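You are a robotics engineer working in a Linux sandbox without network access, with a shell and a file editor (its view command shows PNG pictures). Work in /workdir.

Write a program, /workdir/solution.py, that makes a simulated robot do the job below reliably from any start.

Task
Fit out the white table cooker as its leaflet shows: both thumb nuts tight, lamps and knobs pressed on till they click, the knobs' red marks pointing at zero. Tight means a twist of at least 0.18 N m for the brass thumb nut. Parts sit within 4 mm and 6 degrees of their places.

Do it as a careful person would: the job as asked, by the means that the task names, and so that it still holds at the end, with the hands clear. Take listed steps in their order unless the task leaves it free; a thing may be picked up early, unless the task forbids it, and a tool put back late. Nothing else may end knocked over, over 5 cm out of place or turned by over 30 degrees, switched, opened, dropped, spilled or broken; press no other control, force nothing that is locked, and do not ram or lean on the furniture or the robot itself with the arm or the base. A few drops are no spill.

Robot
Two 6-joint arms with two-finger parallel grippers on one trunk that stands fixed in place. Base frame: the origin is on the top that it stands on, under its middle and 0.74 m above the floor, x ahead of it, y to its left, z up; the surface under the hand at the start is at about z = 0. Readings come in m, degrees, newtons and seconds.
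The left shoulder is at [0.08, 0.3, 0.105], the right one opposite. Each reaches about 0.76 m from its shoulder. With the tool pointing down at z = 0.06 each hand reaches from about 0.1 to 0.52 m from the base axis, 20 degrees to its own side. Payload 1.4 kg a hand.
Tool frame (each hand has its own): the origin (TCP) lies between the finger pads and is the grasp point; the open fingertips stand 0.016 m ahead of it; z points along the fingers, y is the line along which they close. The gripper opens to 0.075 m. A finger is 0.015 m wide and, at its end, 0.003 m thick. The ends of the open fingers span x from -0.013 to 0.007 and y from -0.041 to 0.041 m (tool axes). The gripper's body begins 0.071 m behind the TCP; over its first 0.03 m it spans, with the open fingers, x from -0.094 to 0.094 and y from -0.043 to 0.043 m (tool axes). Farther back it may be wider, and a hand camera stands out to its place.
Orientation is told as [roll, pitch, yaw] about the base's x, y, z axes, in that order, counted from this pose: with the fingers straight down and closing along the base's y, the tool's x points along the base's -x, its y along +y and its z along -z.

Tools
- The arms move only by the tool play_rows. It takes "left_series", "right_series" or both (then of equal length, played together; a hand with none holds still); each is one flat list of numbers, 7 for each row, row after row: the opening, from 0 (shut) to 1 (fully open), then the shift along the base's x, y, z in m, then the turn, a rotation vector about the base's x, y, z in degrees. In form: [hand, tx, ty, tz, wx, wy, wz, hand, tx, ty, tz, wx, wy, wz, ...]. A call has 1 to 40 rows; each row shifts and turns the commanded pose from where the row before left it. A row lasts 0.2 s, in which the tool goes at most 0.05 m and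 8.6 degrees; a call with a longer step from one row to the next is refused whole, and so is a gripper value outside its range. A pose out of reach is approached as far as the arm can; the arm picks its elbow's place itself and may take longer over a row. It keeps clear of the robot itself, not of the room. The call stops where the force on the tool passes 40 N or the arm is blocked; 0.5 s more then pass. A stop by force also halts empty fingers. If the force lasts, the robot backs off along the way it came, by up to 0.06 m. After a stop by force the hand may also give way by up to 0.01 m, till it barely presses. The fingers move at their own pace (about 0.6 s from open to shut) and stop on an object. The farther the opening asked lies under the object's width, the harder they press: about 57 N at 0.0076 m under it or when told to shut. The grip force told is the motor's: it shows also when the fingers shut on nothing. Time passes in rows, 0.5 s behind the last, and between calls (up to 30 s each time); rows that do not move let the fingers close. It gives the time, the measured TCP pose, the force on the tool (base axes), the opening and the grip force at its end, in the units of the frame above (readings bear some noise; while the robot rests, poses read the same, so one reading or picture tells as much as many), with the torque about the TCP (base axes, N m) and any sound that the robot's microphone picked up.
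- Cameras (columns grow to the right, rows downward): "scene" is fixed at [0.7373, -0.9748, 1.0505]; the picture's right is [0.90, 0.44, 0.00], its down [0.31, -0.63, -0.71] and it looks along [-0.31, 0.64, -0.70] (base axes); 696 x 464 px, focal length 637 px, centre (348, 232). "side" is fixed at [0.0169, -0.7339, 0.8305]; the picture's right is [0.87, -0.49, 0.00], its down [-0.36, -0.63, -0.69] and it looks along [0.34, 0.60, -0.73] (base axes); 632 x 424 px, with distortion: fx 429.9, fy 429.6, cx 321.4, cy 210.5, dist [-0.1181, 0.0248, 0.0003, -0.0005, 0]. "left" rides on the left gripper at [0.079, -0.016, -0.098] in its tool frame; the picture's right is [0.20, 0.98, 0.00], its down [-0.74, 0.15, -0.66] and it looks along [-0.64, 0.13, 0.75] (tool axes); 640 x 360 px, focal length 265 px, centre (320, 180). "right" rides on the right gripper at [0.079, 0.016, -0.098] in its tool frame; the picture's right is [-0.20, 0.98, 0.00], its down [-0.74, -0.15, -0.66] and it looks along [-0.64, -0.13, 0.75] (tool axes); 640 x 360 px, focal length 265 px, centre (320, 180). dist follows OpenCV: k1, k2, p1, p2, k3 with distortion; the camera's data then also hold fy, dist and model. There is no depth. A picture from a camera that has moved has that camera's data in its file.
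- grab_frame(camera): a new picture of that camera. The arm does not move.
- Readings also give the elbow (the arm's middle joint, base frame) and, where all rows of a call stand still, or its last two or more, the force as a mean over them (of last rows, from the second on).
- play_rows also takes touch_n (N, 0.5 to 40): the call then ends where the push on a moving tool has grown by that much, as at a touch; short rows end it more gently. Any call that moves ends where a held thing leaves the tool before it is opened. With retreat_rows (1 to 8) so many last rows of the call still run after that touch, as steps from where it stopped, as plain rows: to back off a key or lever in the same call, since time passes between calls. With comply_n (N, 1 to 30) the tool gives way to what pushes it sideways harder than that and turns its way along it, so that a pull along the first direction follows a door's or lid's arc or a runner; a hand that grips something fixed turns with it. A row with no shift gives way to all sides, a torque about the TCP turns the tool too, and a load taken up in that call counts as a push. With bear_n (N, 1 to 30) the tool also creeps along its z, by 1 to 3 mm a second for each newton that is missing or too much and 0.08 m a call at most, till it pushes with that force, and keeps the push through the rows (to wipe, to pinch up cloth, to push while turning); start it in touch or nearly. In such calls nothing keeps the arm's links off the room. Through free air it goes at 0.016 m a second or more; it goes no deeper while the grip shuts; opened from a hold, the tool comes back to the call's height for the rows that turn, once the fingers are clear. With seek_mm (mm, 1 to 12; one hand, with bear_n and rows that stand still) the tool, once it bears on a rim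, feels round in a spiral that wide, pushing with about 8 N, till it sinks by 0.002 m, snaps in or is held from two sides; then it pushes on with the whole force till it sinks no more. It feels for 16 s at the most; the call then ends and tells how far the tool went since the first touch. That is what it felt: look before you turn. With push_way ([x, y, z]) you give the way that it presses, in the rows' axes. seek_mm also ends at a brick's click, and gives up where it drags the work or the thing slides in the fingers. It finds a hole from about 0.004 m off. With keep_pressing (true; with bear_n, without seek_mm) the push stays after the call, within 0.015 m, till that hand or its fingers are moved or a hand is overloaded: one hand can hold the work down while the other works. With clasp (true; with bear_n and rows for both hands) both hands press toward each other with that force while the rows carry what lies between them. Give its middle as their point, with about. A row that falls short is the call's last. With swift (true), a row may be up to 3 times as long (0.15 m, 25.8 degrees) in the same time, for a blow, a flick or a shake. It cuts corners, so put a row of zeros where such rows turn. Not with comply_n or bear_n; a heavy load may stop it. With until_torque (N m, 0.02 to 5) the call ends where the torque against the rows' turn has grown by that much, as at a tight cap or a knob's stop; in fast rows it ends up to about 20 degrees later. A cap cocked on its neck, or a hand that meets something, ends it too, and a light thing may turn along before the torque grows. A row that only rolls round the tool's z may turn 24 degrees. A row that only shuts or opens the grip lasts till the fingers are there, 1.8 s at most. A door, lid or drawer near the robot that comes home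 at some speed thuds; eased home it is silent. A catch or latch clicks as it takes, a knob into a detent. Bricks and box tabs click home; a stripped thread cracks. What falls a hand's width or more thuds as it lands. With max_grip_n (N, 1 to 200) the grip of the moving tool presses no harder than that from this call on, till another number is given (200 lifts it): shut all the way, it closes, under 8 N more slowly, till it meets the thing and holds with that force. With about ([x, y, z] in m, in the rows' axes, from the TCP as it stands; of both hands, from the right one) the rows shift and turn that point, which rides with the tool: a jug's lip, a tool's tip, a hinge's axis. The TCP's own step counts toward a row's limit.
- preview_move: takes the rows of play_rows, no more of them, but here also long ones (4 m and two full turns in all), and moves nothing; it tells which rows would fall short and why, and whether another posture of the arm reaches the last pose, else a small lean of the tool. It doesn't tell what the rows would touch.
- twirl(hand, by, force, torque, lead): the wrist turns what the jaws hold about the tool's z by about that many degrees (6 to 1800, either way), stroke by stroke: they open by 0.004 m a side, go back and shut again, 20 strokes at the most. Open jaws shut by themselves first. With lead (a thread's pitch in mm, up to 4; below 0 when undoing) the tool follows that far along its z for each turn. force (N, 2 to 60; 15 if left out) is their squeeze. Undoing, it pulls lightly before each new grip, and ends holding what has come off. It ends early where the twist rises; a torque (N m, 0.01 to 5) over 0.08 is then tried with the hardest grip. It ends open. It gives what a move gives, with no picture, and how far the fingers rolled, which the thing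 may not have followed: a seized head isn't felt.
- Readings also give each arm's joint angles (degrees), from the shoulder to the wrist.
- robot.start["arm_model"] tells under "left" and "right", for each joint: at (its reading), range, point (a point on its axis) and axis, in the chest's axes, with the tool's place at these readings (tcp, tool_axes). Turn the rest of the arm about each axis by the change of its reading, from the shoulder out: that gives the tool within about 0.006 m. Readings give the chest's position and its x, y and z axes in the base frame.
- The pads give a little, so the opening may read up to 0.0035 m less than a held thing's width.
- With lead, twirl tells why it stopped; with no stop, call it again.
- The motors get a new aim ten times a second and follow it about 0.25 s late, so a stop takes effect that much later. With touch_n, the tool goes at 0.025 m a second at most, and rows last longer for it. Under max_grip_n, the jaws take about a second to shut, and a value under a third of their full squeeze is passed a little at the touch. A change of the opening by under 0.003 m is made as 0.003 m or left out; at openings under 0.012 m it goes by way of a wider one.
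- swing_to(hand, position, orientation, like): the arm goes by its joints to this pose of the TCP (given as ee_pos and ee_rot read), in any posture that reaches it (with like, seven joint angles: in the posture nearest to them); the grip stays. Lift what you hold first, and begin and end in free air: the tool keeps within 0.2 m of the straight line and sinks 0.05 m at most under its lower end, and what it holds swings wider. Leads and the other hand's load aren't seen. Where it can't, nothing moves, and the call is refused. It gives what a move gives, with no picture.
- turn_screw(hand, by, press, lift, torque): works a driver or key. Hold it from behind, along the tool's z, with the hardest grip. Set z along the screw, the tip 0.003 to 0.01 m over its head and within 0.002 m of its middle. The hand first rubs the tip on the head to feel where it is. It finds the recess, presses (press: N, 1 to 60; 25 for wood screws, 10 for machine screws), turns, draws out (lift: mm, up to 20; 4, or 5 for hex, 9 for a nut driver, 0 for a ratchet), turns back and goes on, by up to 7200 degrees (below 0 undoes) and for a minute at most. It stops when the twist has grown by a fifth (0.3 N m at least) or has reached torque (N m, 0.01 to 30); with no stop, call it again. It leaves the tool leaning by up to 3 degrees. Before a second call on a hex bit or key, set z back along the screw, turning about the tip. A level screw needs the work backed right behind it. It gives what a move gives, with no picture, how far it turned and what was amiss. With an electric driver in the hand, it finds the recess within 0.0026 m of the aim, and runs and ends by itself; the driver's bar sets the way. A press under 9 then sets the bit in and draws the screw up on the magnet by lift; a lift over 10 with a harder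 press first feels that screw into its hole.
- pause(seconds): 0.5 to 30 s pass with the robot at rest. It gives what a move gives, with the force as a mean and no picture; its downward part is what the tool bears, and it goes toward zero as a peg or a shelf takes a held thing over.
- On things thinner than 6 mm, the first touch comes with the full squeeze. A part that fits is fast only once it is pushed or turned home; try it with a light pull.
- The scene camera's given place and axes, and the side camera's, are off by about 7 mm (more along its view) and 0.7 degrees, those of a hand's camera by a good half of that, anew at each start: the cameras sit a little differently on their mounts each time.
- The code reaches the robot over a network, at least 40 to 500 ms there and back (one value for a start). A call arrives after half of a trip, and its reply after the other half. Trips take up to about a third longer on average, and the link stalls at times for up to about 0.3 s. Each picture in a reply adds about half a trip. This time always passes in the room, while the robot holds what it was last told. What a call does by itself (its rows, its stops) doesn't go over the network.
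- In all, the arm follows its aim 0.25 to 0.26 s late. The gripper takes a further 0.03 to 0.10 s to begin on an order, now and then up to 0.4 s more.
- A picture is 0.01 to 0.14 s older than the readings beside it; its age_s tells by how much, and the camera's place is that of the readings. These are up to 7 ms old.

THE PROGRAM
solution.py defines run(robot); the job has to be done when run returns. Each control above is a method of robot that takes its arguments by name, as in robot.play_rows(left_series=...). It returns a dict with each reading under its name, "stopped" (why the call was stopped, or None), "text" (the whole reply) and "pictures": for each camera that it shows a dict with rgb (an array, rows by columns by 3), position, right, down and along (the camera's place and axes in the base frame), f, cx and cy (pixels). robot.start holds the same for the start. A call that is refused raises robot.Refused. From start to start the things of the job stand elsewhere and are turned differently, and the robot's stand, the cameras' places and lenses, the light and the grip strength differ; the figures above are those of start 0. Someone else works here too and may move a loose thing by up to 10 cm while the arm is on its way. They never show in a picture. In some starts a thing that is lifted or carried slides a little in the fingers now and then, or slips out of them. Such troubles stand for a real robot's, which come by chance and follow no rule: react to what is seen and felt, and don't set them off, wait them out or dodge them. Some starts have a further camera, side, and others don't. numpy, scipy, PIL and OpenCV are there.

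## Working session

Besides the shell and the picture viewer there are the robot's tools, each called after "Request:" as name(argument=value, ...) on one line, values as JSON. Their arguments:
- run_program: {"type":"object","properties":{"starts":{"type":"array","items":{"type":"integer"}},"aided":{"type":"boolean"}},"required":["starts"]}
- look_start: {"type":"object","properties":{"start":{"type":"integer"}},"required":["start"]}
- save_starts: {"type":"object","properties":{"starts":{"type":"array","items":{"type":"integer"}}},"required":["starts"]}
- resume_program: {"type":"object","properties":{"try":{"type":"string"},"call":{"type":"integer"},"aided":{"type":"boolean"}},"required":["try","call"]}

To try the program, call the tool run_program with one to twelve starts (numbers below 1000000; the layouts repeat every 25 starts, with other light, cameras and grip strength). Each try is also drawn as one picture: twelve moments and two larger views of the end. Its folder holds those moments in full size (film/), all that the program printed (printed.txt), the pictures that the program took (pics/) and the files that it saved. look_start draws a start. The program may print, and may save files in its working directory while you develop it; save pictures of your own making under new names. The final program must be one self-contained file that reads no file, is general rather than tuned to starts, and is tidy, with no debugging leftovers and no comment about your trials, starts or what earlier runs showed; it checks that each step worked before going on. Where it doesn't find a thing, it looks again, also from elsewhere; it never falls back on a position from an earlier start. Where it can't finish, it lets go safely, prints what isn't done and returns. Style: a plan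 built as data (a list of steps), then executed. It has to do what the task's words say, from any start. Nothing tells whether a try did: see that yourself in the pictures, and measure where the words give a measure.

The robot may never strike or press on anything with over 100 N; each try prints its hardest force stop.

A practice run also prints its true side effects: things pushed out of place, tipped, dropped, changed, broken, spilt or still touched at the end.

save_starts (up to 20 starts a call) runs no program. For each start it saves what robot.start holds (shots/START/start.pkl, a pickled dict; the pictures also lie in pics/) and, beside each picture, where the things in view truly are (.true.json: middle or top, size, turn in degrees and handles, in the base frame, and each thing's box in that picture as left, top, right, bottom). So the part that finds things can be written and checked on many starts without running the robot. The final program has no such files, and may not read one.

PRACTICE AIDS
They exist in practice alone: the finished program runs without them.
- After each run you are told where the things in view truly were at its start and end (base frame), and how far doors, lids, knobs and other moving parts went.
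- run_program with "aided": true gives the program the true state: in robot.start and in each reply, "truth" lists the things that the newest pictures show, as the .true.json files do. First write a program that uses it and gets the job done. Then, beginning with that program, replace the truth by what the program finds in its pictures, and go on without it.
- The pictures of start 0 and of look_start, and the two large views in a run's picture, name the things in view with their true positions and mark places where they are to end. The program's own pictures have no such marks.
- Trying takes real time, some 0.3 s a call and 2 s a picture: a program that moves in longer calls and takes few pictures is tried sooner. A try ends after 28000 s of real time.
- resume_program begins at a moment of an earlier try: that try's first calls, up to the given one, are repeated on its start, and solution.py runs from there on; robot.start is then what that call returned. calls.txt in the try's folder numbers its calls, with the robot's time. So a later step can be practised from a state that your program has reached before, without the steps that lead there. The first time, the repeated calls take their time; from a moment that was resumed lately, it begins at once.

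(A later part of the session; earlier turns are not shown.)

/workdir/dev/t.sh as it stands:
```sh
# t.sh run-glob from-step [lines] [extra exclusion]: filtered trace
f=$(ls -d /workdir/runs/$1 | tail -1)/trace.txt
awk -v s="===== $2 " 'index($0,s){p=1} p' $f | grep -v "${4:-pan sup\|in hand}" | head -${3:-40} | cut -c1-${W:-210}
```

```bash
cd /workdir; ls runs | tail -15; cat dev/r7.py; wc -l src/*; W=170 sh dev/t.sh 025_start121 13 60
```

```text
024_start114
024_start115
024_start116
024_start117
024_start118
025_start119
025_start120
025_start121
025_start122
025_start123
025_start124
025_start126
025_start129
025_start130
025_start143
from lib import *
job,_=pickle.load(open('runs/024_start115/ck_13.pkl','rb'));slot=PANEL_SLOT;th=[t for t in job.things if t.kind is PANEL][0]
ter=Terrain(job.others(th));pl=Planner(job.hands,slot,job.goal(slot),ter)
score,hand,grasp,width,play=pl.pick(th.pose,[],0);print(score,hand.name,grasp[:3,3]/MM,width,tilt_of(grasp)/DEG)
for dz in (0,.5,1,1.5,2,3):
    g=grasp@shift(z=dz*MM);T=pl.goals[0]@g
    print(dz,pl.rate_goals(hand,g[None],width-.6*MM).ravel(),[headroom(TIP_POINTS,T[None],width+k,ter,ter.near)/MM for k in (0,4.4*MM)],headroom(BODY_POINTS,T[None],width,ter,ter.wide)/MM,[hand.arm.room(hand.arm.posture(shift(z=z)@T))/DEG for z in (0,.037)])
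for h in job.hands: print(h.name,pl.at_goal[h].reshape(5,2,5,2)[:,:,:,:].round(2).reshape(5,20))
    95 src/a_base.py
   149 src/b_arm.py
   184 src/c_shape.py
   223 src/d_models.py
   191 src/e_vision.py
   372 src/f_world.py
   329 src/g_hand.py
   126 src/h_survey.py
   231 src/i_plan.py
   154 src/j_job.py
   461 src/k_job.py
  2515 total
 525 ===== 13 fit control panel try 1 t 1076 real 1749
 525 plan control panel ['-9.12 right', '-9.00 left', '-9.30 left'] tilt 15
 532 inspect control panel (np.float64(0.86), '[-0.4 -0.5 -1.9 | 0.1 1.2 -0.0]', array([ 0.021, -0.001,  1.   ])) ['#133', '#134', '#135']
 532 TROUBLE there is no room to take the control panel 
 532 ===== 13 fit control panel try 2 t 1096 real 1769
 532 plan control panel ['-9.12 right', '-9.00 left', '-9.30 left'] tilt 15
 538 inspect control panel (np.float64(0.83), '[0.2 -0.3 -0.1 | -0.1 -0.7 -0.0]', array([ 0.033, -0.002,  0.999])) ['#136', '#137', '#138']
 538 TROUBLE there is no room to take the control panel 
 538 ===== 13 fit control panel try 3 t 1110 real 1784
 538 plan control panel ['-9.12 right', '-9.00 left', '-9.30 left'] tilt 15
 544 inspect control panel (np.float64(0.81), '[-0.3 0.2 0.7 | 0.1 0.1 0.0]', array([ 0.032, -0.001,  0.999])) ['#139', '#140', '#141']
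 544 TROUBLE there is no room to take the control panel 
 544 ===== 13 fit control panel try 4 t 1124 real 1798
 544 plan control panel ['-9.12 right', '-9.00 left', '-9.30 left'] tilt 15
 550 inspect control panel (np.float64(0.82), '[0.6 -0.1 -0.7 | 0.1 0.7 -0.0]', array([ 0.02, -0.  ,  1.  ])) ['#142', '#143', '#144']
 550 TROUBLE there is no room to take the control panel 
 550 ===== 13 fit control panel try 5 t 1138 real 1813
 550 plan control panel ['-9.12 right', '-9.00 left', '-9.30 left'] tilt 15
 556 inspect control panel (np.float64(0.81), '[-0.3 0.1 0.5 | -0.0 0.3 -0.0]', array([ 0.015, -0.001,  1.   ])) ['#145', '#146', '#147']
 556 TROUBLE there is no room to take the control panel 
 556 ===== 13 fit control panel try 6 t 1152 real 1827
 556 plan control panel ['-9.12 right', '-9.00 left', '-9.30 left'] tilt 15
 562 inspect control panel (np.float64(0.84), '[0.3 -0.1 -0.3 | 0.0 0.0 0.0]', array([ 0.015, -0.001,  1.   ])) ['#148', '#149', '#150']
 562 TROUBLE there is no room to take the control panel 
 562 ===== 13 fit control panel try 7 t 1166 real 1841
 562 plan control panel ['-9.12 right', '-9.00 left', '-9.30 left'] tilt 15
 568 inspect control panel (np.float64(0.84), '[-0.1 -0.1 0.3 | 0.0 0.2 -0.0]', array([ 0.012, -0.001,  1.   ])) ['#151', '#152', '#153']
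 568 TROUBLE there is no room to take the control panel 
 568 ===== 13 fit control panel try 8 t 1180 real 1855
 568 plan control panel ['-9.12 right', '-9.00 left', '-9.30 left'] tilt 15
 574 inspect control panel (np.float64(0.85), '[0.0 0.1 -0.4 | -0.1 -1.1 0.1]', array([ 0.031, -0.001,  1.   ])) ['#154', '#155', '#156']
 574 TROUBLE there is no room to take the control panel 
 574 ===== 13 fit control panel try 9 t 1194 real 1870
 574 plan control panel ['-9.12 right', '-9.00 left', '-9.30 left'] tilt 15
 580 inspect control panel (np.float64(0.83), '[0.3 -0.5 0.7 | 0.2 1.2 -0.1]', array([ 0.01, -0.  ,  1.  ])) ['#157', '#158', '#159']
 580 TROUBLE there is no room to take the control panel 
 580 ===== 13 fit control panel try 10 t 1208 real 1885
 580 plan control panel ['-9.12 right', '-9.00 left', '-9.30 left'] tilt 15
 586 inspect control panel (np.float64(0.82), '[-0.7 0.5 -0.7 | -0.3 -1.8 0.1]', array([ 0.042, -0.002,  0.999])) ['#160', '#161', '#162']
 586 TROUBLE there is no room to take the control panel 
 586 ===== 13 fit control panel try 11 t 1219 real 1898
 586 plan control panel ['-9.12 right', '-9.00 left', '-9.30 left'] tilt 15
 592 inspect control panel (np.float64(0.8), '[0.0 0.1 0.2 | 0.1 0.8 0.0]', array([ 0.027, -0.001,  1.   ])) ['#163', '#164', '#165']
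 592 TROUBLE there is no room to take the control panel 
 592 ===== 13 fit control panel try 12 t 1232 real 1913
 592 plan control panel ['-9.12 right', '-9.00 left', '-9.30 left'] tilt 15
 598 inspect control panel (np.float64(0.82), '[0.3 -0.1 -0.3 | 0.1 0.7 0.0]', array([ 0.014, -0.001,  1.   ])) ['#166', '#167', '#168']
 598 TROUBLE there is no room to take the control panel 
 599 ===== end
```

```bash
cd /workdir; cat src/i_plan.py
```

```text
# ------------------------------------------------------------------------------------------------
# The plan, and choosing how to hold a thing
# ------------------------------------------------------------------------------------------------

class Slot:
    """A part's place in the pan's frame, in millimetres.

    engage is how far above that place the part meets what guides it, and play how far off it may be there.
    slack is how far above its place it may be let go; travel how much farther it is then screwed or pressed down.
    host is the slot whose part has the hole or the shaft that this one goes on.
    """

    def __init__(self, name, kind, at, engage, play, slack=0, travel=0, host=None):
        self.name, self.kind, self.host, self.place = name, kind, host, shift(*np.array(at) * MM)
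        self.engage, self.play, self.slack, self.travel = engage * MM, play * MM, slack * MM, travel * MM


def both_sides(name, kind, at, z, hosts=(None, None), **numbers):
    return [Slot(f"{word} {name}", kind, (at[0], side * at[1], z), host=host, **numbers)
            for word, side, host in zip(("right", "left"), (-1, 1), hosts)]


SPRING_SLOTS = [Slot(f"spring {k + 1}", SPRING, (*at, 8), 10.5, 1.5, slack=4) for k, at in enumerate(PEGS_AT)]
BLOCK_SLOTS = [Slot("capacitor", CAPACITOR, (*CAPACITOR_AT, 8), 6, 1.1, slack=2),
               Slot("terminal block", TERMINAL, (*TERMINAL_AT, 8), 6, 1.1, slack=2)]
REGULATOR_SLOTS = both_sides("regulator", REGULATOR, REGULATOR_AT, 8, engage=6, play=1.1, slack=2)
ELEMENT_SLOTS = both_sides("element", ELEMENT, ELEMENT_AT, 28, engage=11, play=2)
PANEL_SLOT = Slot("control panel", PANEL, (STUD_AT[0], 0, 36.2), 17, 1)
NUT_SLOTS = both_sides("thumb nut", NUT, STUD_AT, 44.5, engage=8.5, play=1, travel=5.3)
LAMP_SLOTS = [Slot(f"{paint} lamp", LAMPS[paint], (STUD_AT[0], y, 24), 15.2, 1.8, slack=6, travel=1.8, host=PANEL_SLOT)
              for paint, y in (("orange", -LAMP_AT), ("red", LAMP_AT))]
KNOB_SLOTS = both_sides("knob", KNOB, REGULATOR_AT, 44.8, REGULATOR_SLOTS, engage=9.7, play=1, travel=1.3)
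INNER_SLOTS = SPRING_SLOTS + BLOCK_SLOTS + REGULATOR_SLOTS

# Each step names a method of Job and the slots that it works on, in the order of the leaflet.
PLAN = [
    *(("fit", slot) for slot in INNER_SLOTS),
    ("review", *INNER_SLOTS),
    *(("fit", slot) for slot in ELEMENT_SLOTS + [PANEL_SLOT]),
    *((action, slot) for slot in NUT_SLOTS for action in ("fit", "run_down", "tighten")),
    *((action, slot) for slot in LAMP_SLOTS for action in ("fit", "press")),
    *((action, slot) for slot in KNOB_SLOTS for action in ("fit", "press", "point")),
    ("review", *BLOCK_SLOTS, *ELEMENT_SLOTS, *LAMP_SLOTS, *KNOB_SLOTS),
]

PARTS = [slot.kind for action, slot, *_ in PLAN if action == "fit"]

HOVER = 30 * MM
GAPS = (4.5 * MM, 2.2 * MM)
STEEPEST = 52 * DEG


def tilt_of(tools):
    return np.arccos(-tools[..., 2, 2].clip(-1, 1))


def backed(tool, distance):
    """The tool frame drawn back as nearly straight up as the plane of its pads allows."""
    return shift(*distance * unit(EZ - tool[:3, 1] * tool[2, 1])) @ tool


def fingers_down(tip, tilts):
    """Tool frames with the fingertips at a point: for each tilt, two clockwise turns in small steps."""
    return np.array([[shift(*tip) @ turn(EZ, -angle * DEG) @ turn(EY, tilt * DEG) @ frame(DOWN) @ shift(z=-FINGERTIP)
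                      for angle in range(0, 720, 5)] for tilt in tilts])


def longest_run(flags):
    """The indices of the longest unbroken row of true flags."""
    labels = ndimage.label(flags)[0]
    return np.flatnonzero(labels == np.bincount(labels, flags).argmax()) if flags.any() else []


def next_offset(misses, play):
    """Where a part is likeliest to go in, counted from where its place is seen, given where it did not."""
    offsets = grid((0, 0), (6 * MM, 6 * MM), 0.25 * MM)
    belief = (1 + np.sum((offsets / max(MM, 0.7 * play)) ** 2, -1) / 3) ** -2.5
    for age, miss in enumerate(misses[::-1]):
        belief *= 1 - 0.8 * 0.98 ** age * np.exp(-np.sum(((offsets - miss)[..., :2] / play) ** 2, -1) ** 2)
    return offsets.reshape(-1, 3)[ndimage.gaussian_filter(belief, 3 * play / MM, mode="constant").argmax()]


def rate(hand, tools, widths, terrain, gap=GAPS[1], hover=HOVER):
    """How well a hand can come down to each tool frame and work its fingers there: 1.5 at best, -9 if not at all."""
    shape, quality = tools.shape[:-2], np.full(tools.shape[:-2], -9.0).ravel()
    tools, widths = tools.reshape(-1, 4, 4), np.broadcast_to(widths, shape).ravel()
    usable = np.flatnonzero((tilt_of(tools) < STEEPEST) & (np.abs(tools[:, 2, 1]) < 0.45)
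                            & (hand.side * tools[:, 1, 3] > -0.27))
    for k in np.array_split(usable, len(usable) // 2000 + 1):
        room = np.minimum(*(hand.arm.room(hand.arm.posture(shift(z=z) @ tools[k])) for z in (0, hover)))
        k, room = k[room > 0.5 * DEG], room[room > 0.5 * DEG]
        tips = np.minimum(*(headroom(TIP_POINTS, tools[k], widths[k] + g, terrain, terrain.near) for g in (0, 2 * gap)))
        k, room, tips = (column[tips > -2 * MM] for column in (k, room, tips))
        grazing = 0.25 * (2.5 - tips / MM).clip(0) + 0.4 * (-tips / MM).clip(0)
        body, cramped = (headroom(points, tools[k], widths[k] + 2 * gap, terrain, terrain.wide)
                         for points in (BODY_POINTS, TIP_POINTS[::3]))
        quality[k] = np.where(body > 0, 1.5 - 0.45 * (tilt_of(tools[k]) / (45 * DEG)) ** 2
                              - 0.6 * (1 - room / (10 * DEG)).clip(0) - grazing
                              - 0.1 * (5 - body / MM).clip(0) - 0.05 * (-cramped / MM).clip(0, 6), -9)
    return quality.reshape(shape)


class Planner:
    """Weighs the ways of bringing one thing to its place: at once, or by putting it down and taking it anew."""

    GOOD = 0.35
    rng = np.random.default_rng(0)

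    def __init__(self, hands, slot, goal, terrain):
        self.hands, self.slot, self.kind, self.terrain = hands, slot, slot.kind, terrain
        self.endings = list(itertools.product(sorted({0, slot.slack}), slot.kind.same))
        self.goals = np.array([shift(z=early) @ goal @ same for early, same in self.endings])
        self.firm = -0.04 * (self.kind.depths.max() - self.kind.depths) / MM
        self.at_goal = {hand: self.rate_goals(hand, self.kind.grasps, self.kind.widths).max(0) + self.firm
                        for hand in hands}
        self.enough = min(0.2, max(quality.max() for quality in self.at_goal.values()) - 0.5)

    def rate_goals(self, hand, grasps, widths):
        """Quality for each of the goal frames and each grasp."""
        tools = self.goals[:, None] @ grasps
        quality = rate(hand, tools, widths, self.terrain, hover=self.slot.engage + 20 * MM)
        quality -= 0.9 * (tilt_of(tools) / (45 * DEG)) ** 2 * (self.slot.travel > 0 and self.kind.stands)
        return quality - np.array([[0.2 * (early > 0)] for early, _ in self.endings])

    def free_spots(self):
        """The roomiest places on the bench, the boards, the pan's floor and the panel."""
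        top = self.terrain.top
        level = (self.terrain.near - cv2.erode(top, np.ones((3, 3), np.uint8)) < 0.3 * MM) & (top > -MM)
        room = cv2.distanceTransform((level & ((top < 10 * MM) | (np.abs(top - 39.2 * MM) < MM))).astype(np.uint8),
                                     cv2.DIST_L2, 3) * MM
        spots = grid((0.28, self.goals[0, 1, 3] * 0.1), (0.17, 0.44), 4 * MM).reshape(-1, 3)
        spots[:, 2] = self.terrain.height(spots)
        room, chosen = room[self.terrain.cell(spots)].clip(0, self.kind.shape.reach + 0.04), []
        while room.max() > self.kind.shape.reach * 0.9 + 3 * MM and len(chosen) < 24:
            chosen.append(np.r_[spots[room.argmax()], room.max()])
            room[np.linalg.norm(spots - chosen[-1][:3], axis=1) < 0.06] = 0
        return np.array(chosen).reshape(-1, 4)

    def ways_to_rest(self, grasps, merit):
        """The best ways of letting go over the origin: grasp index, frame at rest, frame at the release."""
        kind, ways = self.kind, []
        rolls = np.array(turns_about(EZ, 24)) if kind.is_round else np.eye(4)[None]
        for up in kind.rests:
            rests = kind.resting(up) @ (kind.same if kind.spins else kind.same[:, None] @ rolls).reshape(-1, 4, 4)
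            if abs(up[2]) > 0.99:
                rests = rests[np.unique(np.round(rests[:, 2, 2]), return_index=True)[1]]
            tools = rests[:, None] @ grasps
            tilt = np.where(np.abs(tools[..., 2, 1]) < 0.15, tilt_of(tools), math.pi)
            score = merit - 0.45 * ((tilt - 15 * DEG).clip(0) / (45 * DEG)) ** 2 + self.rng.uniform(0, 0.1, tilt.shape)
            for i, k in zip(*np.unravel_index(np.argsort(-score, None)[:24], score.shape)):
                corners, middle = apply(rests[i], kind.shape.corners), apply(rests[i], kind.shape.middle)
                ahead = unit(tools[i, k, :3, 2] * [1, 1, 0] + 1e-9)
                tipping = math.atan2((corners[corners[:, 2] < MM] @ ahead).max(), middle[2])
                lean = np.clip(tilt[i, k] - 28 * DEG, 0, min(0.6 * tipping if kind.stands else math.pi, 30 * DEG))
                leaning = shift(*middle) @ turn(np.cross(ahead, -EZ), lean) @ shift(*-middle) @ rests[i]
                if tilt[i, k] - lean < STEEPEST:
                    ways.append((k, rests[i], shift(z=-apply(leaning, kind.shape.corners)[:, 2].min()) @ leaning))
        return ways

    def prospects(self, poses):
        """How near a thing at rest in each of these poses is to its place."""
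        kind = self.kind
        frames = (poses[:, None] @ kind.same[::3 if kind.spins else 1])[:, :, None]
        rights = np.arccos(-kind.grasps[:, 2, 2].clip(-1, 1)) < 58 * DEG * kind.stands
        value = np.zeros(len(poses))
        for hand in self.hands:
            for bonus, merit in ((1.5, self.at_goal[hand]), (0.2, np.where(rights, 1 + self.firm, -9))):
                tilts = tilt_of(frames @ kind.grasps[merit > self.GOOD]) if (merit > self.GOOD).any() else None
                if tilts is None:
                    continue
                usable = np.flatnonzero(merit > self.GOOD)
                score = merit[usable] - 0.45 * (tilts.min(1) / (45 * DEG)) ** 2 + self.rng.uniform(0, 0.3, len(usable))
                picked = usable[np.argsort(-score, 1)[:, :16]]
                quality = rate(hand, frames @ kind.grasps[picked][:, None], kind.widths[picked][:, None], self.terrain)
                quality = np.minimum(quality.max(1), merit[picked]).max(1)
                value = np.maximum(value, np.where(quality > self.GOOD, quality + bonus, 0))
        return value

    def stopover(self, hand, grasps, widths, merit):
        """The best way to put the thing down: quality, prospect, grasp index, frames at rest and at the release."""
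        ways, spots = self.ways_to_rest(grasps, merit), self.free_spots()
        if not ways or not len(spots):
            return -9, 0, 0, None, None
        index, rests, releases = map(np.array, zip(*ways))
        places = np.array([[shift(*spot[:3]) @ turn(EZ, a * DEG) for a in range(0, 360, 20)] for spot in spots])
        quality = rate(hand, places[:, :, None] @ (releases @ grasps[index]), widths[index], self.terrain, GAPS[0])
        quality = np.minimum(quality - 0.3 * (1 - spots[:, 3, None, None] / spots[0, 3]), merit[index])
        ups, least = np.round(rests[:, 2, 2]), np.clip(quality.max() - 0.3, -1.5, 0)
        picks = []
        for spot, up in itertools.product(range(len(spots)), np.unique(ups)):
            own = np.where(ups == up, quality[spot], -9)
            picks += [(spot, yaw, own[yaw].argmax()) for yaw in np.flatnonzero(own.max(1) > least)]
        if not picks:
            return -9, 0, 0, None, None
        spot, yaw, way = np.array(picks).T
        poses = places[spot, yaw] @ rests[way]
        prospect = self.prospects(poses)
        carried = np.linalg.norm(poses[:, :2, 3] - (self.goals[0, :2, 3] + hand.tool[:2, 3]) / 2, axis=1)
        upright = (poses[:, None] @ self.kind.same)[..., 2, 2].max(1)
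        k = np.argmax(quality[spot, yaw, way] + prospect + 0.8 * upright - 0.5 * carried)
        return (quality[spot[k], yaw[k], way[k]], prospect[k], index[way[k]], poses[k],
                places[spot[k], yaw[k]] @ releases[way[k]])

    def pick(self, pose, shunned, stopovers):
        """The best way to take the thing: score, hand, the tool's frame in the thing's, its width, the finger gap."""
        kind, choices, ratings = self.kind, [], {}
        tools = (pose @ kind.same)[:, None] @ kind.grasps
        for hand in self.hands:
            quality = np.array([rate(hand, tools, kind.widths, self.terrain, gap) - 0.2 * k
                                for k, gap in enumerate(GAPS)])
            for tool in shunned:
                quality -= 0.3 * (np.einsum("skij,ij->sk", tools[..., :3, :3], tool[:3, :3]) > 2.85)
            ratings[hand], best = quality, quality.max((0, 1)) + self.firm
            both = np.minimum(best, self.at_goal[hand])
            k = np.argmax(both + 0.3 * (best + self.at_goal[hand]))
            choices.append((both[k] + 0.25 * stopovers, hand, k))
        if max(choice[0] for choice in choices) < 0.75:
            for hand in self.hands:
                best = ratings[hand].max((0, 1)) + self.firm
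                usable = np.flatnonzero(best > -1)
                if len(usable):
                    quality, prospect, k, *_ = self.stopover(hand, kind.grasps[usable], kind.widths[usable],
                                                             best[usable])
                    afterwards = prospect - 1.5 if prospect > 1.5 else 0.25 * prospect - 0.1
                    choices.append((min(quality, afterwards, 1.1) - 0.3, hand, usable[k]))
        score, hand, k = max(choices, key=lambda choice: choice[0])
        gap, same = np.unravel_index(ratings[hand][:, :, k].argmax(), ratings[hand].shape[:2])
        if TRACE: trace("plan", kind.name, ["%.2f %s" % (c[0], c[1].name) for c in choices], "tilt", round(tilt_of(tools[same, k]) / DEG))
        return score, hand, kind.same[same] @ kind.grasps[k], kind.widths[k], GAPS[gap]
```

```bash
cd /workdir; cat src/k_job.py
```

```text
# ------------------------------------------------------------------------------------------------
# Taking things up and putting them down
# ------------------------------------------------------------------------------------------------

class Handler(Bench):

    def holder(self):
        return next((hand for hand in self.hands if hand.held), None)

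    def recover(self):
        """After a trouble: frees fingers that grip a fitted part, and feels whether a carried one is still there."""
        for hand in self.hands:
            if hand.held:
                hand.set_opening(0, max_grip_n=hand.held.kind.squeeze)
                if hand.width < 3 * MM:
                    thing, hand.held = hand.held, None
                    print(f"the {thing.kind.name} has slipped out of the {hand.name} hand")
                    self.rescan(hand.tool[:2, 3], (0.13, 0.13))
            elif hand.opening == 0 and hand.width > 4 * MM:
                self.let_go(hand, hand.width)

    def fetch(self, slot, goal, stopovers):
        """Takes up a part for a slot, first of all one that lies in the pan. Gives the hand that holds it."""
        def effort(thing):
            in_pan = np.all(np.abs(apply(inv(self.pan.pose), thing.middle)[:2]) < (0.14, 0.2))
            in_the_way = norm(thing.middle[:2] - goal[:2, 3]) < 2.5 * thing.kind.shape.reach
            return (norm(thing.middle - goal[:3, 3]) + (abs(thing.pose[2, 2]) < 0.99) + len(thing.failed_grasps)
                    - 1.5 * in_pan - 3 * (in_pan and in_the_way))

        thing = min(self.find(slot.kind), key=effort)
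        if not thing.sure and abs(thing.pose[2, 2]) < 0.999:
            self.inspect(thing)
        planner = Planner(self.hands, slot, goal, Terrain(self.others(thing)))
        score, hand, grasp, width, play = planner.pick(thing.pose, thing.failed_grasps, stopovers)
        if score < -2 or len(thing.failed_grasps) > 3:
            thing.failed_grasps = [np.eye(4)]
            if thing.sure and not thing.kind.mass:
                self.nudge(thing)
            self.inspect(thing)
            raise Trouble(f"there is no room to take the {thing.kind.name}")
        terrain = self.make_way(hand)
        hand.opening = min((width + 2 * play) / hand.FULL_WIDTH, 1.0)
        hand.travel(backed(thing.pose @ grasp, HOVER), terrain, 15 * MM)
        self.refresh(hand, thing)
        self.grip(hand, thing, grasp, width)
        return hand

    def touch(self, tips, terrain):
        """Brings shut fingertips over the first of some points, all of which they can reach. Gives hand and frame."""
        tools = np.array([fingers_down(tip, (0, -15, 15, -30)).reshape(-1, 4, 4) for tip in tips])
        quality = np.array([rate(hand, tools, 0, terrain, 0).min(0) - 0.4 * hand.arm.posture(tools[0])[:, 1]
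                            for hand in self.hands])
        side, k = np.unravel_index(np.nanargmax(quality), quality.shape)
        if quality[side, k] < -2:
            raise Trouble("the fingertips cannot get there")
        hand = self.hands[side]
        hand.opening = 0.0
        hand.travel(shift(z=20 * MM) @ tools[0, k], self.make_way(hand), 10 * MM)
        return hand, tools[0, k]

    def nudge(self, thing):
        """Drags a thing a little way into the open, with the shut fingertips on top of it."""
        terrain, feet = Terrain(self.others(thing)), apply(thing.pose, thing.kind.feet)
        home = np.array([0.35, 0.3 * np.sign(thing.middle[1]), 0])

        def crowding(step):
            in_the_way = max((terrain.height(feet + share * step) - feet[:, 2]).max() for share in (0.3, 0.6, 1))
            around = terrain.height(grid(thing.middle + step, (0.035, 0.035), 2 * MM)) - feet[:, 2].min()
            astray = norm(thing.middle + step - home)
            return 10 * max(in_the_way, 0) + np.abs(around).clip(0, 0.025).mean() + 0.03 * astray

        step = min((rot(EZ * angle * DEG) @ EX * 22 * MM for angle in range(0, 360, 15)), key=crowding)
        top = np.r_[thing.middle[:2], Terrain([thing]).wide[terrain.cell(thing.middle)]]
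        hand, tool = self.touch([top, top + step], terrain)
        hand.move(tool, heed=0)
        hand.push(3)
        hand.follow(hand.line(hand.tool, shift(*step) @ hand.tool), 0.15, heed=0, bear=3)
        hand.lift(HOVER)
        if TRACE: trace("nudged", thing.kind.name, step / MM)
        thing.pose = shift(*0.7 * step) @ thing.pose

    def refresh(self, hand, thing):
        """Takes a picture of a loose thing under the hand, and corrects its place by it."""
        others = self.others(thing)
        scene = Scene(hand.view(), others)
        firmness = firm_at(thing.kind, thing.pose, [3 * MM, 3 * MM, 0.3 * MM], [0.3 * DEG, 0.3 * DEG, 6 * DEG])
        fit = track(thing.kind, thing.pose, firmness, scene, others)
        if not fit or marks_belie(thing.kind, fit.pose, scene):
            self.inspect(thing)
            raise Trouble(f"the {thing.kind.name} lay otherwise than it had seemed")
        thing.pose = fit.pose

    def grip(self, hand, thing, grasp, width):
        """Comes down round a thing, shuts the fingers and lifts it."""
        tool = thing.pose @ grasp
        thing.failed_grasps.append(tool)
        thing.sure = False
        for attempt in range(3):
            near = backed(tool, 22 * MM)
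            hand.follow([*hand.line(hand.tool, near, 2), *hand.line(near, tool)])
            if TRACE: trace("grip off", mmdeg(gap(inv(tool) @ hand.tool, np.eye(4))))
            if np.all(np.abs((inv(tool) @ hand.tool)[:3, 3]) < (np.array([2, 2.5, 2]) + 0.5 * attempt) * MM):
                break
            hand.move(backed(hand.tool, HOVER), heed=0)
        else:
            raise Trouble(f"the fingers do not get down round the {thing.kind.name}")
        hand.set_opening(0, max_grip_n=thing.kind.squeeze)
        if TRACE: trace("width %.1f of %.1f force %.0f" % (hand.width / MM, width / MM, hand.reply[hand.name + "_grip_force"]), mmdeg(gap(inv(tool) @ hand.tool, np.eye(4))))
        if not -5 * MM < hand.width - width < 3 * MM:
            self.let_go(hand, max(width, hand.width))
            self.inspect(thing)
            raise Trouble(f"the fingers did not shut on the {thing.kind.name} as they should")
        off = gap(inv(tool) @ hand.tool, np.eye(4)) * [1, 0, 1, 0, 1, thing.kind.is_round]
        hand.held, hand.held_width = thing, hand.width
        hand.in_hand = hand.as_gripped = inv(grasp @ moved(np.eye(4), off))
        self.things.remove(thing)
        thing.failed_grasps.pop()
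        hand.lift(HOVER)
        self.see_held(hand, hand.view())

    def see_held(self, hand, view):
        """Learns from a picture how the hand holds its part. Tells whether it was to be seen."""
        kind, scene = hand.held.kind, Scene(view, self.things)
        pose = view.tool @ hand.as_gripped
        for looseness in (1, 3, 6):
            firmness = firm_in(view.tool, pose, np.array([1.5 * looseness, 0.4, looseness]) * MM,
                               np.array([1.5, 4 * looseness, 5 if kind.is_round else 1.5]) * DEG)
            fit = track(kind, pose, firmness, scene, self.things, expected=looseness == 1)
            if fit and (looseness == 1 or fit.merit > 0.5 and fit.count > 20):
                hand.in_hand = inv(view.tool) @ fit.pose
                if TRACE: trace("in hand", looseness, mmdeg(gap(hand.in_hand, hand.as_gripped)))
                if looseness > 1:
                    hand.as_gripped = hand.in_hand
                return True
        return False

    def let_go(self, hand, width):
        """Opens the fingers just enough and draws them away."""
        if hand.held:
            hand.held.pose = hand.tool @ hand.in_hand
            self.things.append(hand.held)
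        hand.held = None
        hand.set_opening(width + 7 * MM)
        away = backed(hand.tool, HOVER)
        try:
            hand.move(away, last=0.25, heed=0)
        except Trouble:
            hand.move(away, last=0.25, heed=0)

    def put_down(self, hand, planner):
        """Puts the part down where it can be taken in a better way, or else back where it was."""
        thing, grasp = hand.held, inv(hand.in_hand)
        *_, rest, release = planner.stopover(hand, grasp[None], np.array([hand.width]), np.ones(1))
        if TRACE: trace("stopover", _[:2], rest is not None and rest[:3, 3])
        if rest is None:
            rest = release = thing.pose
        hand.travel(shift(z=15 * MM) @ release @ grasp, self.make_way(hand), 15 * MM)
        hand.move(shift(z=-2.5 * MM) @ release @ grasp, heed=0)
        self.let_go(hand, hand.width)
        thing.pose, thing.sure = rest, True
        self.refresh(hand, thing)


# ------------------------------------------------------------------------------------------------
# The job
# ------------------------------------------------------------------------------------------------

class Job(Handler):
    TRIES, DABS = 12, 32
    CLUTCH_GRIP, SEATED_TORQUE, TIGHT_TORQUE, WIDE = 13, 0.12, 0.48, 14 * MM
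    PUSHES = (8, 0), (14, 0), (19, 0), (23, 0), (15, 3), (20, 5), (27, 0), (25, 6)

    def __init__(self, robot):
        super().__init__(robot)
        self.done, self.snaps_before = set(), 0

    @property
    def snaps(self):
        return sum(hand.snaps for hand in self.hands)

    def execute(self, plan):
        """Works on the first step that is not done, until all are or one has failed too often."""
        tries = collections.Counter()
        while self.open_steps(plan) and tries[self.open_steps(plan)[0]] < self.TRIES:
            step = action, *slots = self.open_steps(plan)[0]
            tries[step] += 1
            if TRACE: self.checkpoint(step, tries[step])
            try:
                self.recover()
                getattr(self, action)(*slots)
                self.done.add(step)
            except FAULTS as trouble:
                print(f"{describe(step)}: {trouble}")
                if TRACE: trace("TROUBLE", trouble, "" if isinstance(trouble, Trouble) else traceback.format_exc())

    def open_steps(self, plan):
        return [step for step in plan if step not in self.done]

    def leave(self):
        """Puts down what is still held and takes both hands clear."""
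        for _ in range(3):
            try:
                self.recover()
                hand = self.holder()
                if hand:
                    slot = next(slot for _, slot, *_ in PLAN if slot.kind is hand.held.kind)
                    self.put_down(hand, self.planner(slot))
                for hand in self.hands:
                    hand.park(Terrain(self.things))
                return
            except FAULTS as trouble:
                print(trouble)

    def part_in(self, slot):
        return next((thing for thing in self.things if slot and thing.slot is slot), None)

    def undo(self, slot, reason):
        """Counts a part as loose again, and its steps as not done."""
        thing = self.part_in(slot)
        thing.slot, thing.sure = None, False
        self.done = {step for step in self.done if slot not in step}
        self.inspect(thing)
        raise Trouble(f"the {slot.name} {reason}")

    def goal(self, slot):
        """A part's place, shifted along with the part that it goes on."""
        goal, host = self.pan.pose @ slot.place, self.part_in(slot.host)
        if host:
            goal[:2, 3] = (host.pose @ inv(slot.host.place) @ slot.place)[:2, 3]
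        return goal

    def planner(self, slot):
        return Planner(self.hands, slot, self.goal(slot), Terrain(self.things))

    def fit(self, slot):
        """Brings a part to its place, by way of the bench if it has to be held otherwise."""
        for stopovers in range(5):
            hand = self.holder() or self.fetch(slot, self.goal(slot), stopovers)
            planner = self.planner(slot)
            quality = planner.rate_goals(hand, inv(hand.in_hand)[None], hand.width)[:, 0]
            if TRACE: trace("goal quality", quality.max().round(2))
            if quality.max() > planner.enough - 0.4 * stopovers and abs(hand.width - hand.held_width) < 3 * MM:
                break
            self.put_down(hand, planner)
        else:
            raise Trouble("the part cannot be held as its place needs")
        thing, (early, same) = hand.held, planner.endings[quality.argmax()]
        thing.pose, hand.in_hand, hand.as_gripped = (T @ inv(same) for T in (thing.pose, hand.in_hand, hand.as_gripped))
        above = shift(z=slot.engage + 20 * MM) @ self.goal(slot)
        hand.travel(above @ inv(hand.in_hand), self.make_way(hand), 15 * MM)
        self.snaps_before = self.snaps
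        if not self.feel_in(hand, slot, early):
            thing.failed_grasps.append(thing.pose @ inv(hand.in_hand))
            self.put_down(hand, planner)
            self.inspect(thing)
            self.rescan(above[:2, 3], (0.08, 0.08), 3)
            raise Trouble("the part does not go into its place")
        self.let_go(hand, hand.width)
        thing.slot = slot
        self.confirm(slot, [hand.view()])

    def aim(self, hand, slot):
        """Takes a picture of the held part over its place, and gives the frame that the part is to reach."""
        view = hand.view()
        seen = self.sight_pan(view, [Thing(hand.held.kind, view.tool @ hand.in_hand)])
        self.see_held(hand, view)
        return seen @ self.goal(slot)

    def feel_in(self, hand, slot, early):
        """Dabs the held part at its place, here and there, until it goes in. Tells whether it did."""
        kind, goal = hand.held.kind, self.aim(hand, slot)
        landings, drift, blocked, depth = [], np.zeros(3), 0, slot.engage - early
        for count in range(self.DABS):
            tip, mouth = hand.in_hand[:3, 3], shift(z=slot.engage) @ goal
            offset = next_offset([apply(tool, tip) - mouth[:3, 3] for tool in landings], slot.play)
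            tool = shift(*offset - drift) @ mouth @ inv(hand.in_hand)
            away = apply(hand.tool, tip) - apply(tool, tip)
            if count == 0 or norm(away[:2]) > 4 * MM or away[2] < -3 * MM or norm(gap(hand.tool, tool)[3:5]) > 2 * DEG:
                hand.poise(tool, tip, 8 * MM)
                away[2] = 0
            hand.ease_off(tip, mouth[2, 3] + max(8 * MM, away[2] + 5 * MM))
            if TRACE: hover = apply(hand.tool, tip) - mouth[:3, 3]
            hand.dab(tool, tip, min(8 * MM, depth + 3 * MM), not kind.is_round or not kind.spins)
            rim = np.median([mouth[2, 3], *(apply(landing, tip)[2] for landing in landings)])
            if mouth[2, 3] - 3 * MM < apply(hand.tool, tip)[2] < rim - MM:
                hand.sink(tip, 4 * MM)
            landings.append(hand.tool)
            landed = apply(hand.tool, tip) - mouth[:3, 3]
            if TRACE: trace("dab", count, "hover", (hover / MM).round(1), "aim", offset[:2] / MM, "landed", (landed / MM).round(1), (gap(hand.tool, tool)[3:] / DEG).round(1), hand.reply[hand.name + "_contact_force"])
            passed, blocked = landed[2] < -3 * MM, blocked + (landed[2] > 5.5 * MM)
            if passed:
                hand.move(shift(*landed[:2], early - 2.5 * MM) @ goal @ inv(hand.in_hand), heed=0)
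            elif blocked > 4:
                break
            else:
                drift[:2] += (landed - offset)[:2].clip(-1.5 * MM, 1.5 * MM) * max(0.3, 1 / (count + 1.5))
            if passed or count % (2 if kind.mass else 6) == 0:
                goal = self.aim(hand, slot)
                high = (apply(hand.tool @ hand.in_hand, kind.feet) - apply(goal, kind.feet))[:, 2].max()
                if TRACE: trace("seen", mmdeg(gap(hand.tool @ hand.in_hand, goal)), "high %.1f early %.0f" % (high / MM, early / MM), "IN" * bool(high < early + depth / 2))
                if high < early + depth / 2:
                    return True
        return False

    def offset_in(self, slot, view, sunk):
        """How far from its place a view shows a fitted part; None if it does not show it there."""
        thing, seen = self.part_in(slot), self.sight_pan(view)
        others, goal = self.others(thing), seen @ shift(z=-sunk) @ self.goal(slot)
        spread = np.array([0.8, 0.8, 2] if slot.travel else [3, 3, 0.2]) * MM
        twist = (12 if thing.kind is KNOB else 4) * DEG
        scene = Scene(view, others)
        fit = track(thing.kind, goal, firm_at(thing.kind, goal, spread, [0.3 * DEG, 0.3 * DEG, twist]), scene, others)
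        if TRACE: trace("CHECK", slot.name, fit and mmdeg(gap(fit.pose, goal)))
        if not fit or marks_belie(thing.kind, fit.pose, scene):
            return None
        angle = mark_angle(view, fit.pose) if thing.kind is KNOB else 0.0
        if angle is None:
            return None
        fit.pose = fit.pose @ turn(EZ, angle)
        off = gap(fit.pose, goal)
        askew = abs(off[5]) > 5 * DEG and not (thing.kind.spins or slot.host)
        if norm(off[:2]) > 3 * MM or abs(off[2]) > 4 * MM or askew:
            return None
        thing.pose = inv(seen) @ fit.pose
        return off

    def confirm(self, slot, views, sunk=0.0):
        """Makes sure that a part sits in its slot, from these views or else from closer ones. Gives its offset."""
        points = apply(self.goal(slot), slot.kind.feet[::12] * [1, 1, 0] + slot.kind.height * EZ)
        for closer in (False, True):
            views = self.look(points, 3, max(0.11, slot.kind.shape.reach)) if closer else views
            offsets = [off for off in (self.offset_in(slot, view, sunk) for view in views) if off is not None]
            if offsets:
                return np.median(offsets, 0)
        self.undo(slot, "does not sit in its place")

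    def review(self, *slots):
        """Looks the fitted parts over once more."""
        for on_the_left in (False, True):
            own = [slot for slot in slots if (slot.place[1, 3] > 0) == on_the_left]
            views = self.look(np.array([apply(self.goal(slot), slot.kind.height * EZ) for slot in own]), 3, 0.14)
            for slot in own:
                self.confirm(slot, best_views(views, self.goal(slot)[:3, 3], 3, slot.kind.shape.reach), slot.travel)

    def press(self, slot):
        """Presses a part home with the shut fingertips, harder and harder and rocking it, until it snaps in."""
        thing = self.part_in(slot)
        for _ in range(2):
            top = apply(thing.pose, slot.kind.height * EZ)
            hand, tool = self.touch([top, top - 4 * MM * EZ], Terrain(self.others(thing)))
            tool = self.sight_pan(hand.view()) @ tool
            hand.move(shift(z=-2 * MM) @ tool, heed=0)
            for force, rocking in self.PUSHES:
                hand.push(force, rocking)
                if TRACE: trace("push", force, rocking, mmdeg(gap(hand.tool, tool)), hand.reply[hand.name + "_contact_force"])
                if self.snaps > self.snaps_before:
                    break
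            hand.push(1)
            hand.lift(HOVER)
            snapped = self.snaps > self.snaps_before
            self.confirm(slot, [hand.view()], slot.travel * snapped)
            if snapped:
                return
        self.undo(slot, "does not snap in")

    def straddle(self, slot, tip, share):
        """Lowers open fingers round a fitted round part, at some share of the longest stroke that turns it clockwise.

        Gives the hand and the postures of that stroke.
        """
        terrain, width = Terrain(self.others(self.part_in(slot))), slot.kind.widths[0]
        strokes = [(hand, tools[longest_run(rate(hand, tools, width, terrain, self.WIDE / 2, 10 * MM) > 0)])
                   for hand in self.hands for tools in fingers_down(tip, (0, -8, -16))]
        hand, tools = max(strokes, key=lambda stroke: len(stroke[1]) - 15 * tilt_of(stroke[1][:1]).sum())
        first = int(share * len(tools))
        hand.opening = (width + self.WIDE) / hand.FULL_WIDTH
        hand.travel(hand.arm.tool(hand.rise(tools[first], 25 * MM)[-1], hand.way), self.make_way(hand), 10 * MM)
        tools = self.sight_pan(hand.view()) @ tools
        hand.move(tools[first])
        if TRACE: trace("straddle", hand.name, len(tools) * 5, "tilt %.0f" % (tilt_of(tools[0]) / DEG), mmdeg(gap(hand.tool, tools[first])))
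        return hand, hand.arm.posture(tools, hand.way)

    def clasp(self, hand, slot, force):
        hand.set_opening(0, max_grip_n=force)
        if abs(hand.width - slot.kind.widths[0]) > 4 * MM:
            self.let_go(hand, slot.kind.widths[0])
            self.undo(slot, "is not between the fingers")

    def point(self, slot):
        """Turns a knob until its red mark points at zero."""
        for _ in range(5):
            off = self.confirm(slot, [], slot.travel * (("press", slot) in self.done))[5]
            if TRACE: trace("MARK OFF %.1f" % (off / DEG))
            if abs(off) < 2 * DEG:
                return
            axis = self.part_in(slot).pose[:3, 3]
            hand, _ = self.straddle(slot, axis + 6 * MM * EZ, 0.5)
            self.clasp(hand, slot, 15)
            if TRACE: before = hand.tool
            hand.twist(hand.tool, -off)
            if TRACE: trace("turned", mmdeg(gap(hand.tool, before)), hand.torque)
            self.let_go(hand, hand.width + 4 * MM)
        self.undo(slot, "does not point at zero")

    def run_down(self, slot):
        """Spins a nut down its stud, with a grip so light that it slips once the nut is seated."""
        hand, stroke = self.straddle(slot, apply(self.goal(slot), (6 * MM - slot.travel) * EZ), 0)
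        width = slot.kind.widths[0]
        for _ in range(int(3600 * DEG / np.ptp(stroke[:, 5])) + 1):
            self.clasp(hand, slot, self.CLUTCH_GRIP)
            try:
                hand.follow(stroke, 1.25, heed=0, bear=2, until_torque=self.SEATED_TORQUE)
            except Trouble:
                if TRACE: trace("STOP", hand.reply["stopped"], hand.reply[hand.name + "_moment"], hand.width)
                break
            if TRACE: trace("stroke", _, hand.reply[hand.name + "_moment"], hand.reply[hand.name + "_contact_force"], "grip", hand.reply[hand.name + "_grip_force"], mmdeg(gap(hand.tool, hand.arm.tool(stroke[-1], hand.way))))
            hand.set_opening(width + self.WIDE)
            hand.follow(stroke[::-1], 1.25)
        self.let_go(hand, width + 7 * MM)

    def tighten(self, slot):
        """Twists a seated nut with a hard grip, a little at a time, until it resists enough."""
        hand, _ = self.straddle(slot, apply(self.goal(slot), (6 * MM - slot.travel) * EZ), 0.2)
        self.clasp(hand, slot, 200)
        start, angle = hand.tool, 0.0
        while angle < 64 * DEG and (angle < 8 * DEG or hand.torque < self.TIGHT_TORQUE):
            angle += 4 * DEG
            hand.twist(start, -angle)
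            if TRACE: trace("twist", mmdeg(gap(hand.tool, start)), hand.reply[hand.name + "_moment"], hand.width)
        tight = hand.torque >= self.TIGHT_TORQUE
        hand.play([hand.idle])
        self.let_go(hand, slot.kind.widths[0] + 7 * MM)
        if not tight:
            self.done.discard(("run_down", slot))
            raise Trouble("the nut still turns")
        if self.confirm(slot, [], slot.travel)[2] > 2 * MM:
            raise Trouble("the nut is not down on the panel")


def describe(step):
    action, *slots = step
    return f"{action.replace('_', ' ')} {slots[0].name if len(slots) == 1 else 'the fitted parts'}"


def run(robot):
    job = Job(robot)
    for _ in range(3):
        try:
            job.survey()
            break
        except FAULTS as trouble:
            print(trouble)
    else:
        print("not done: the bench could not be surveyed, so nothing is fitted")
        return
    job.execute(PLAN)
    job.leave()
    for step in job.open_steps(PLAN):
        print("not done:", describe(step))
```

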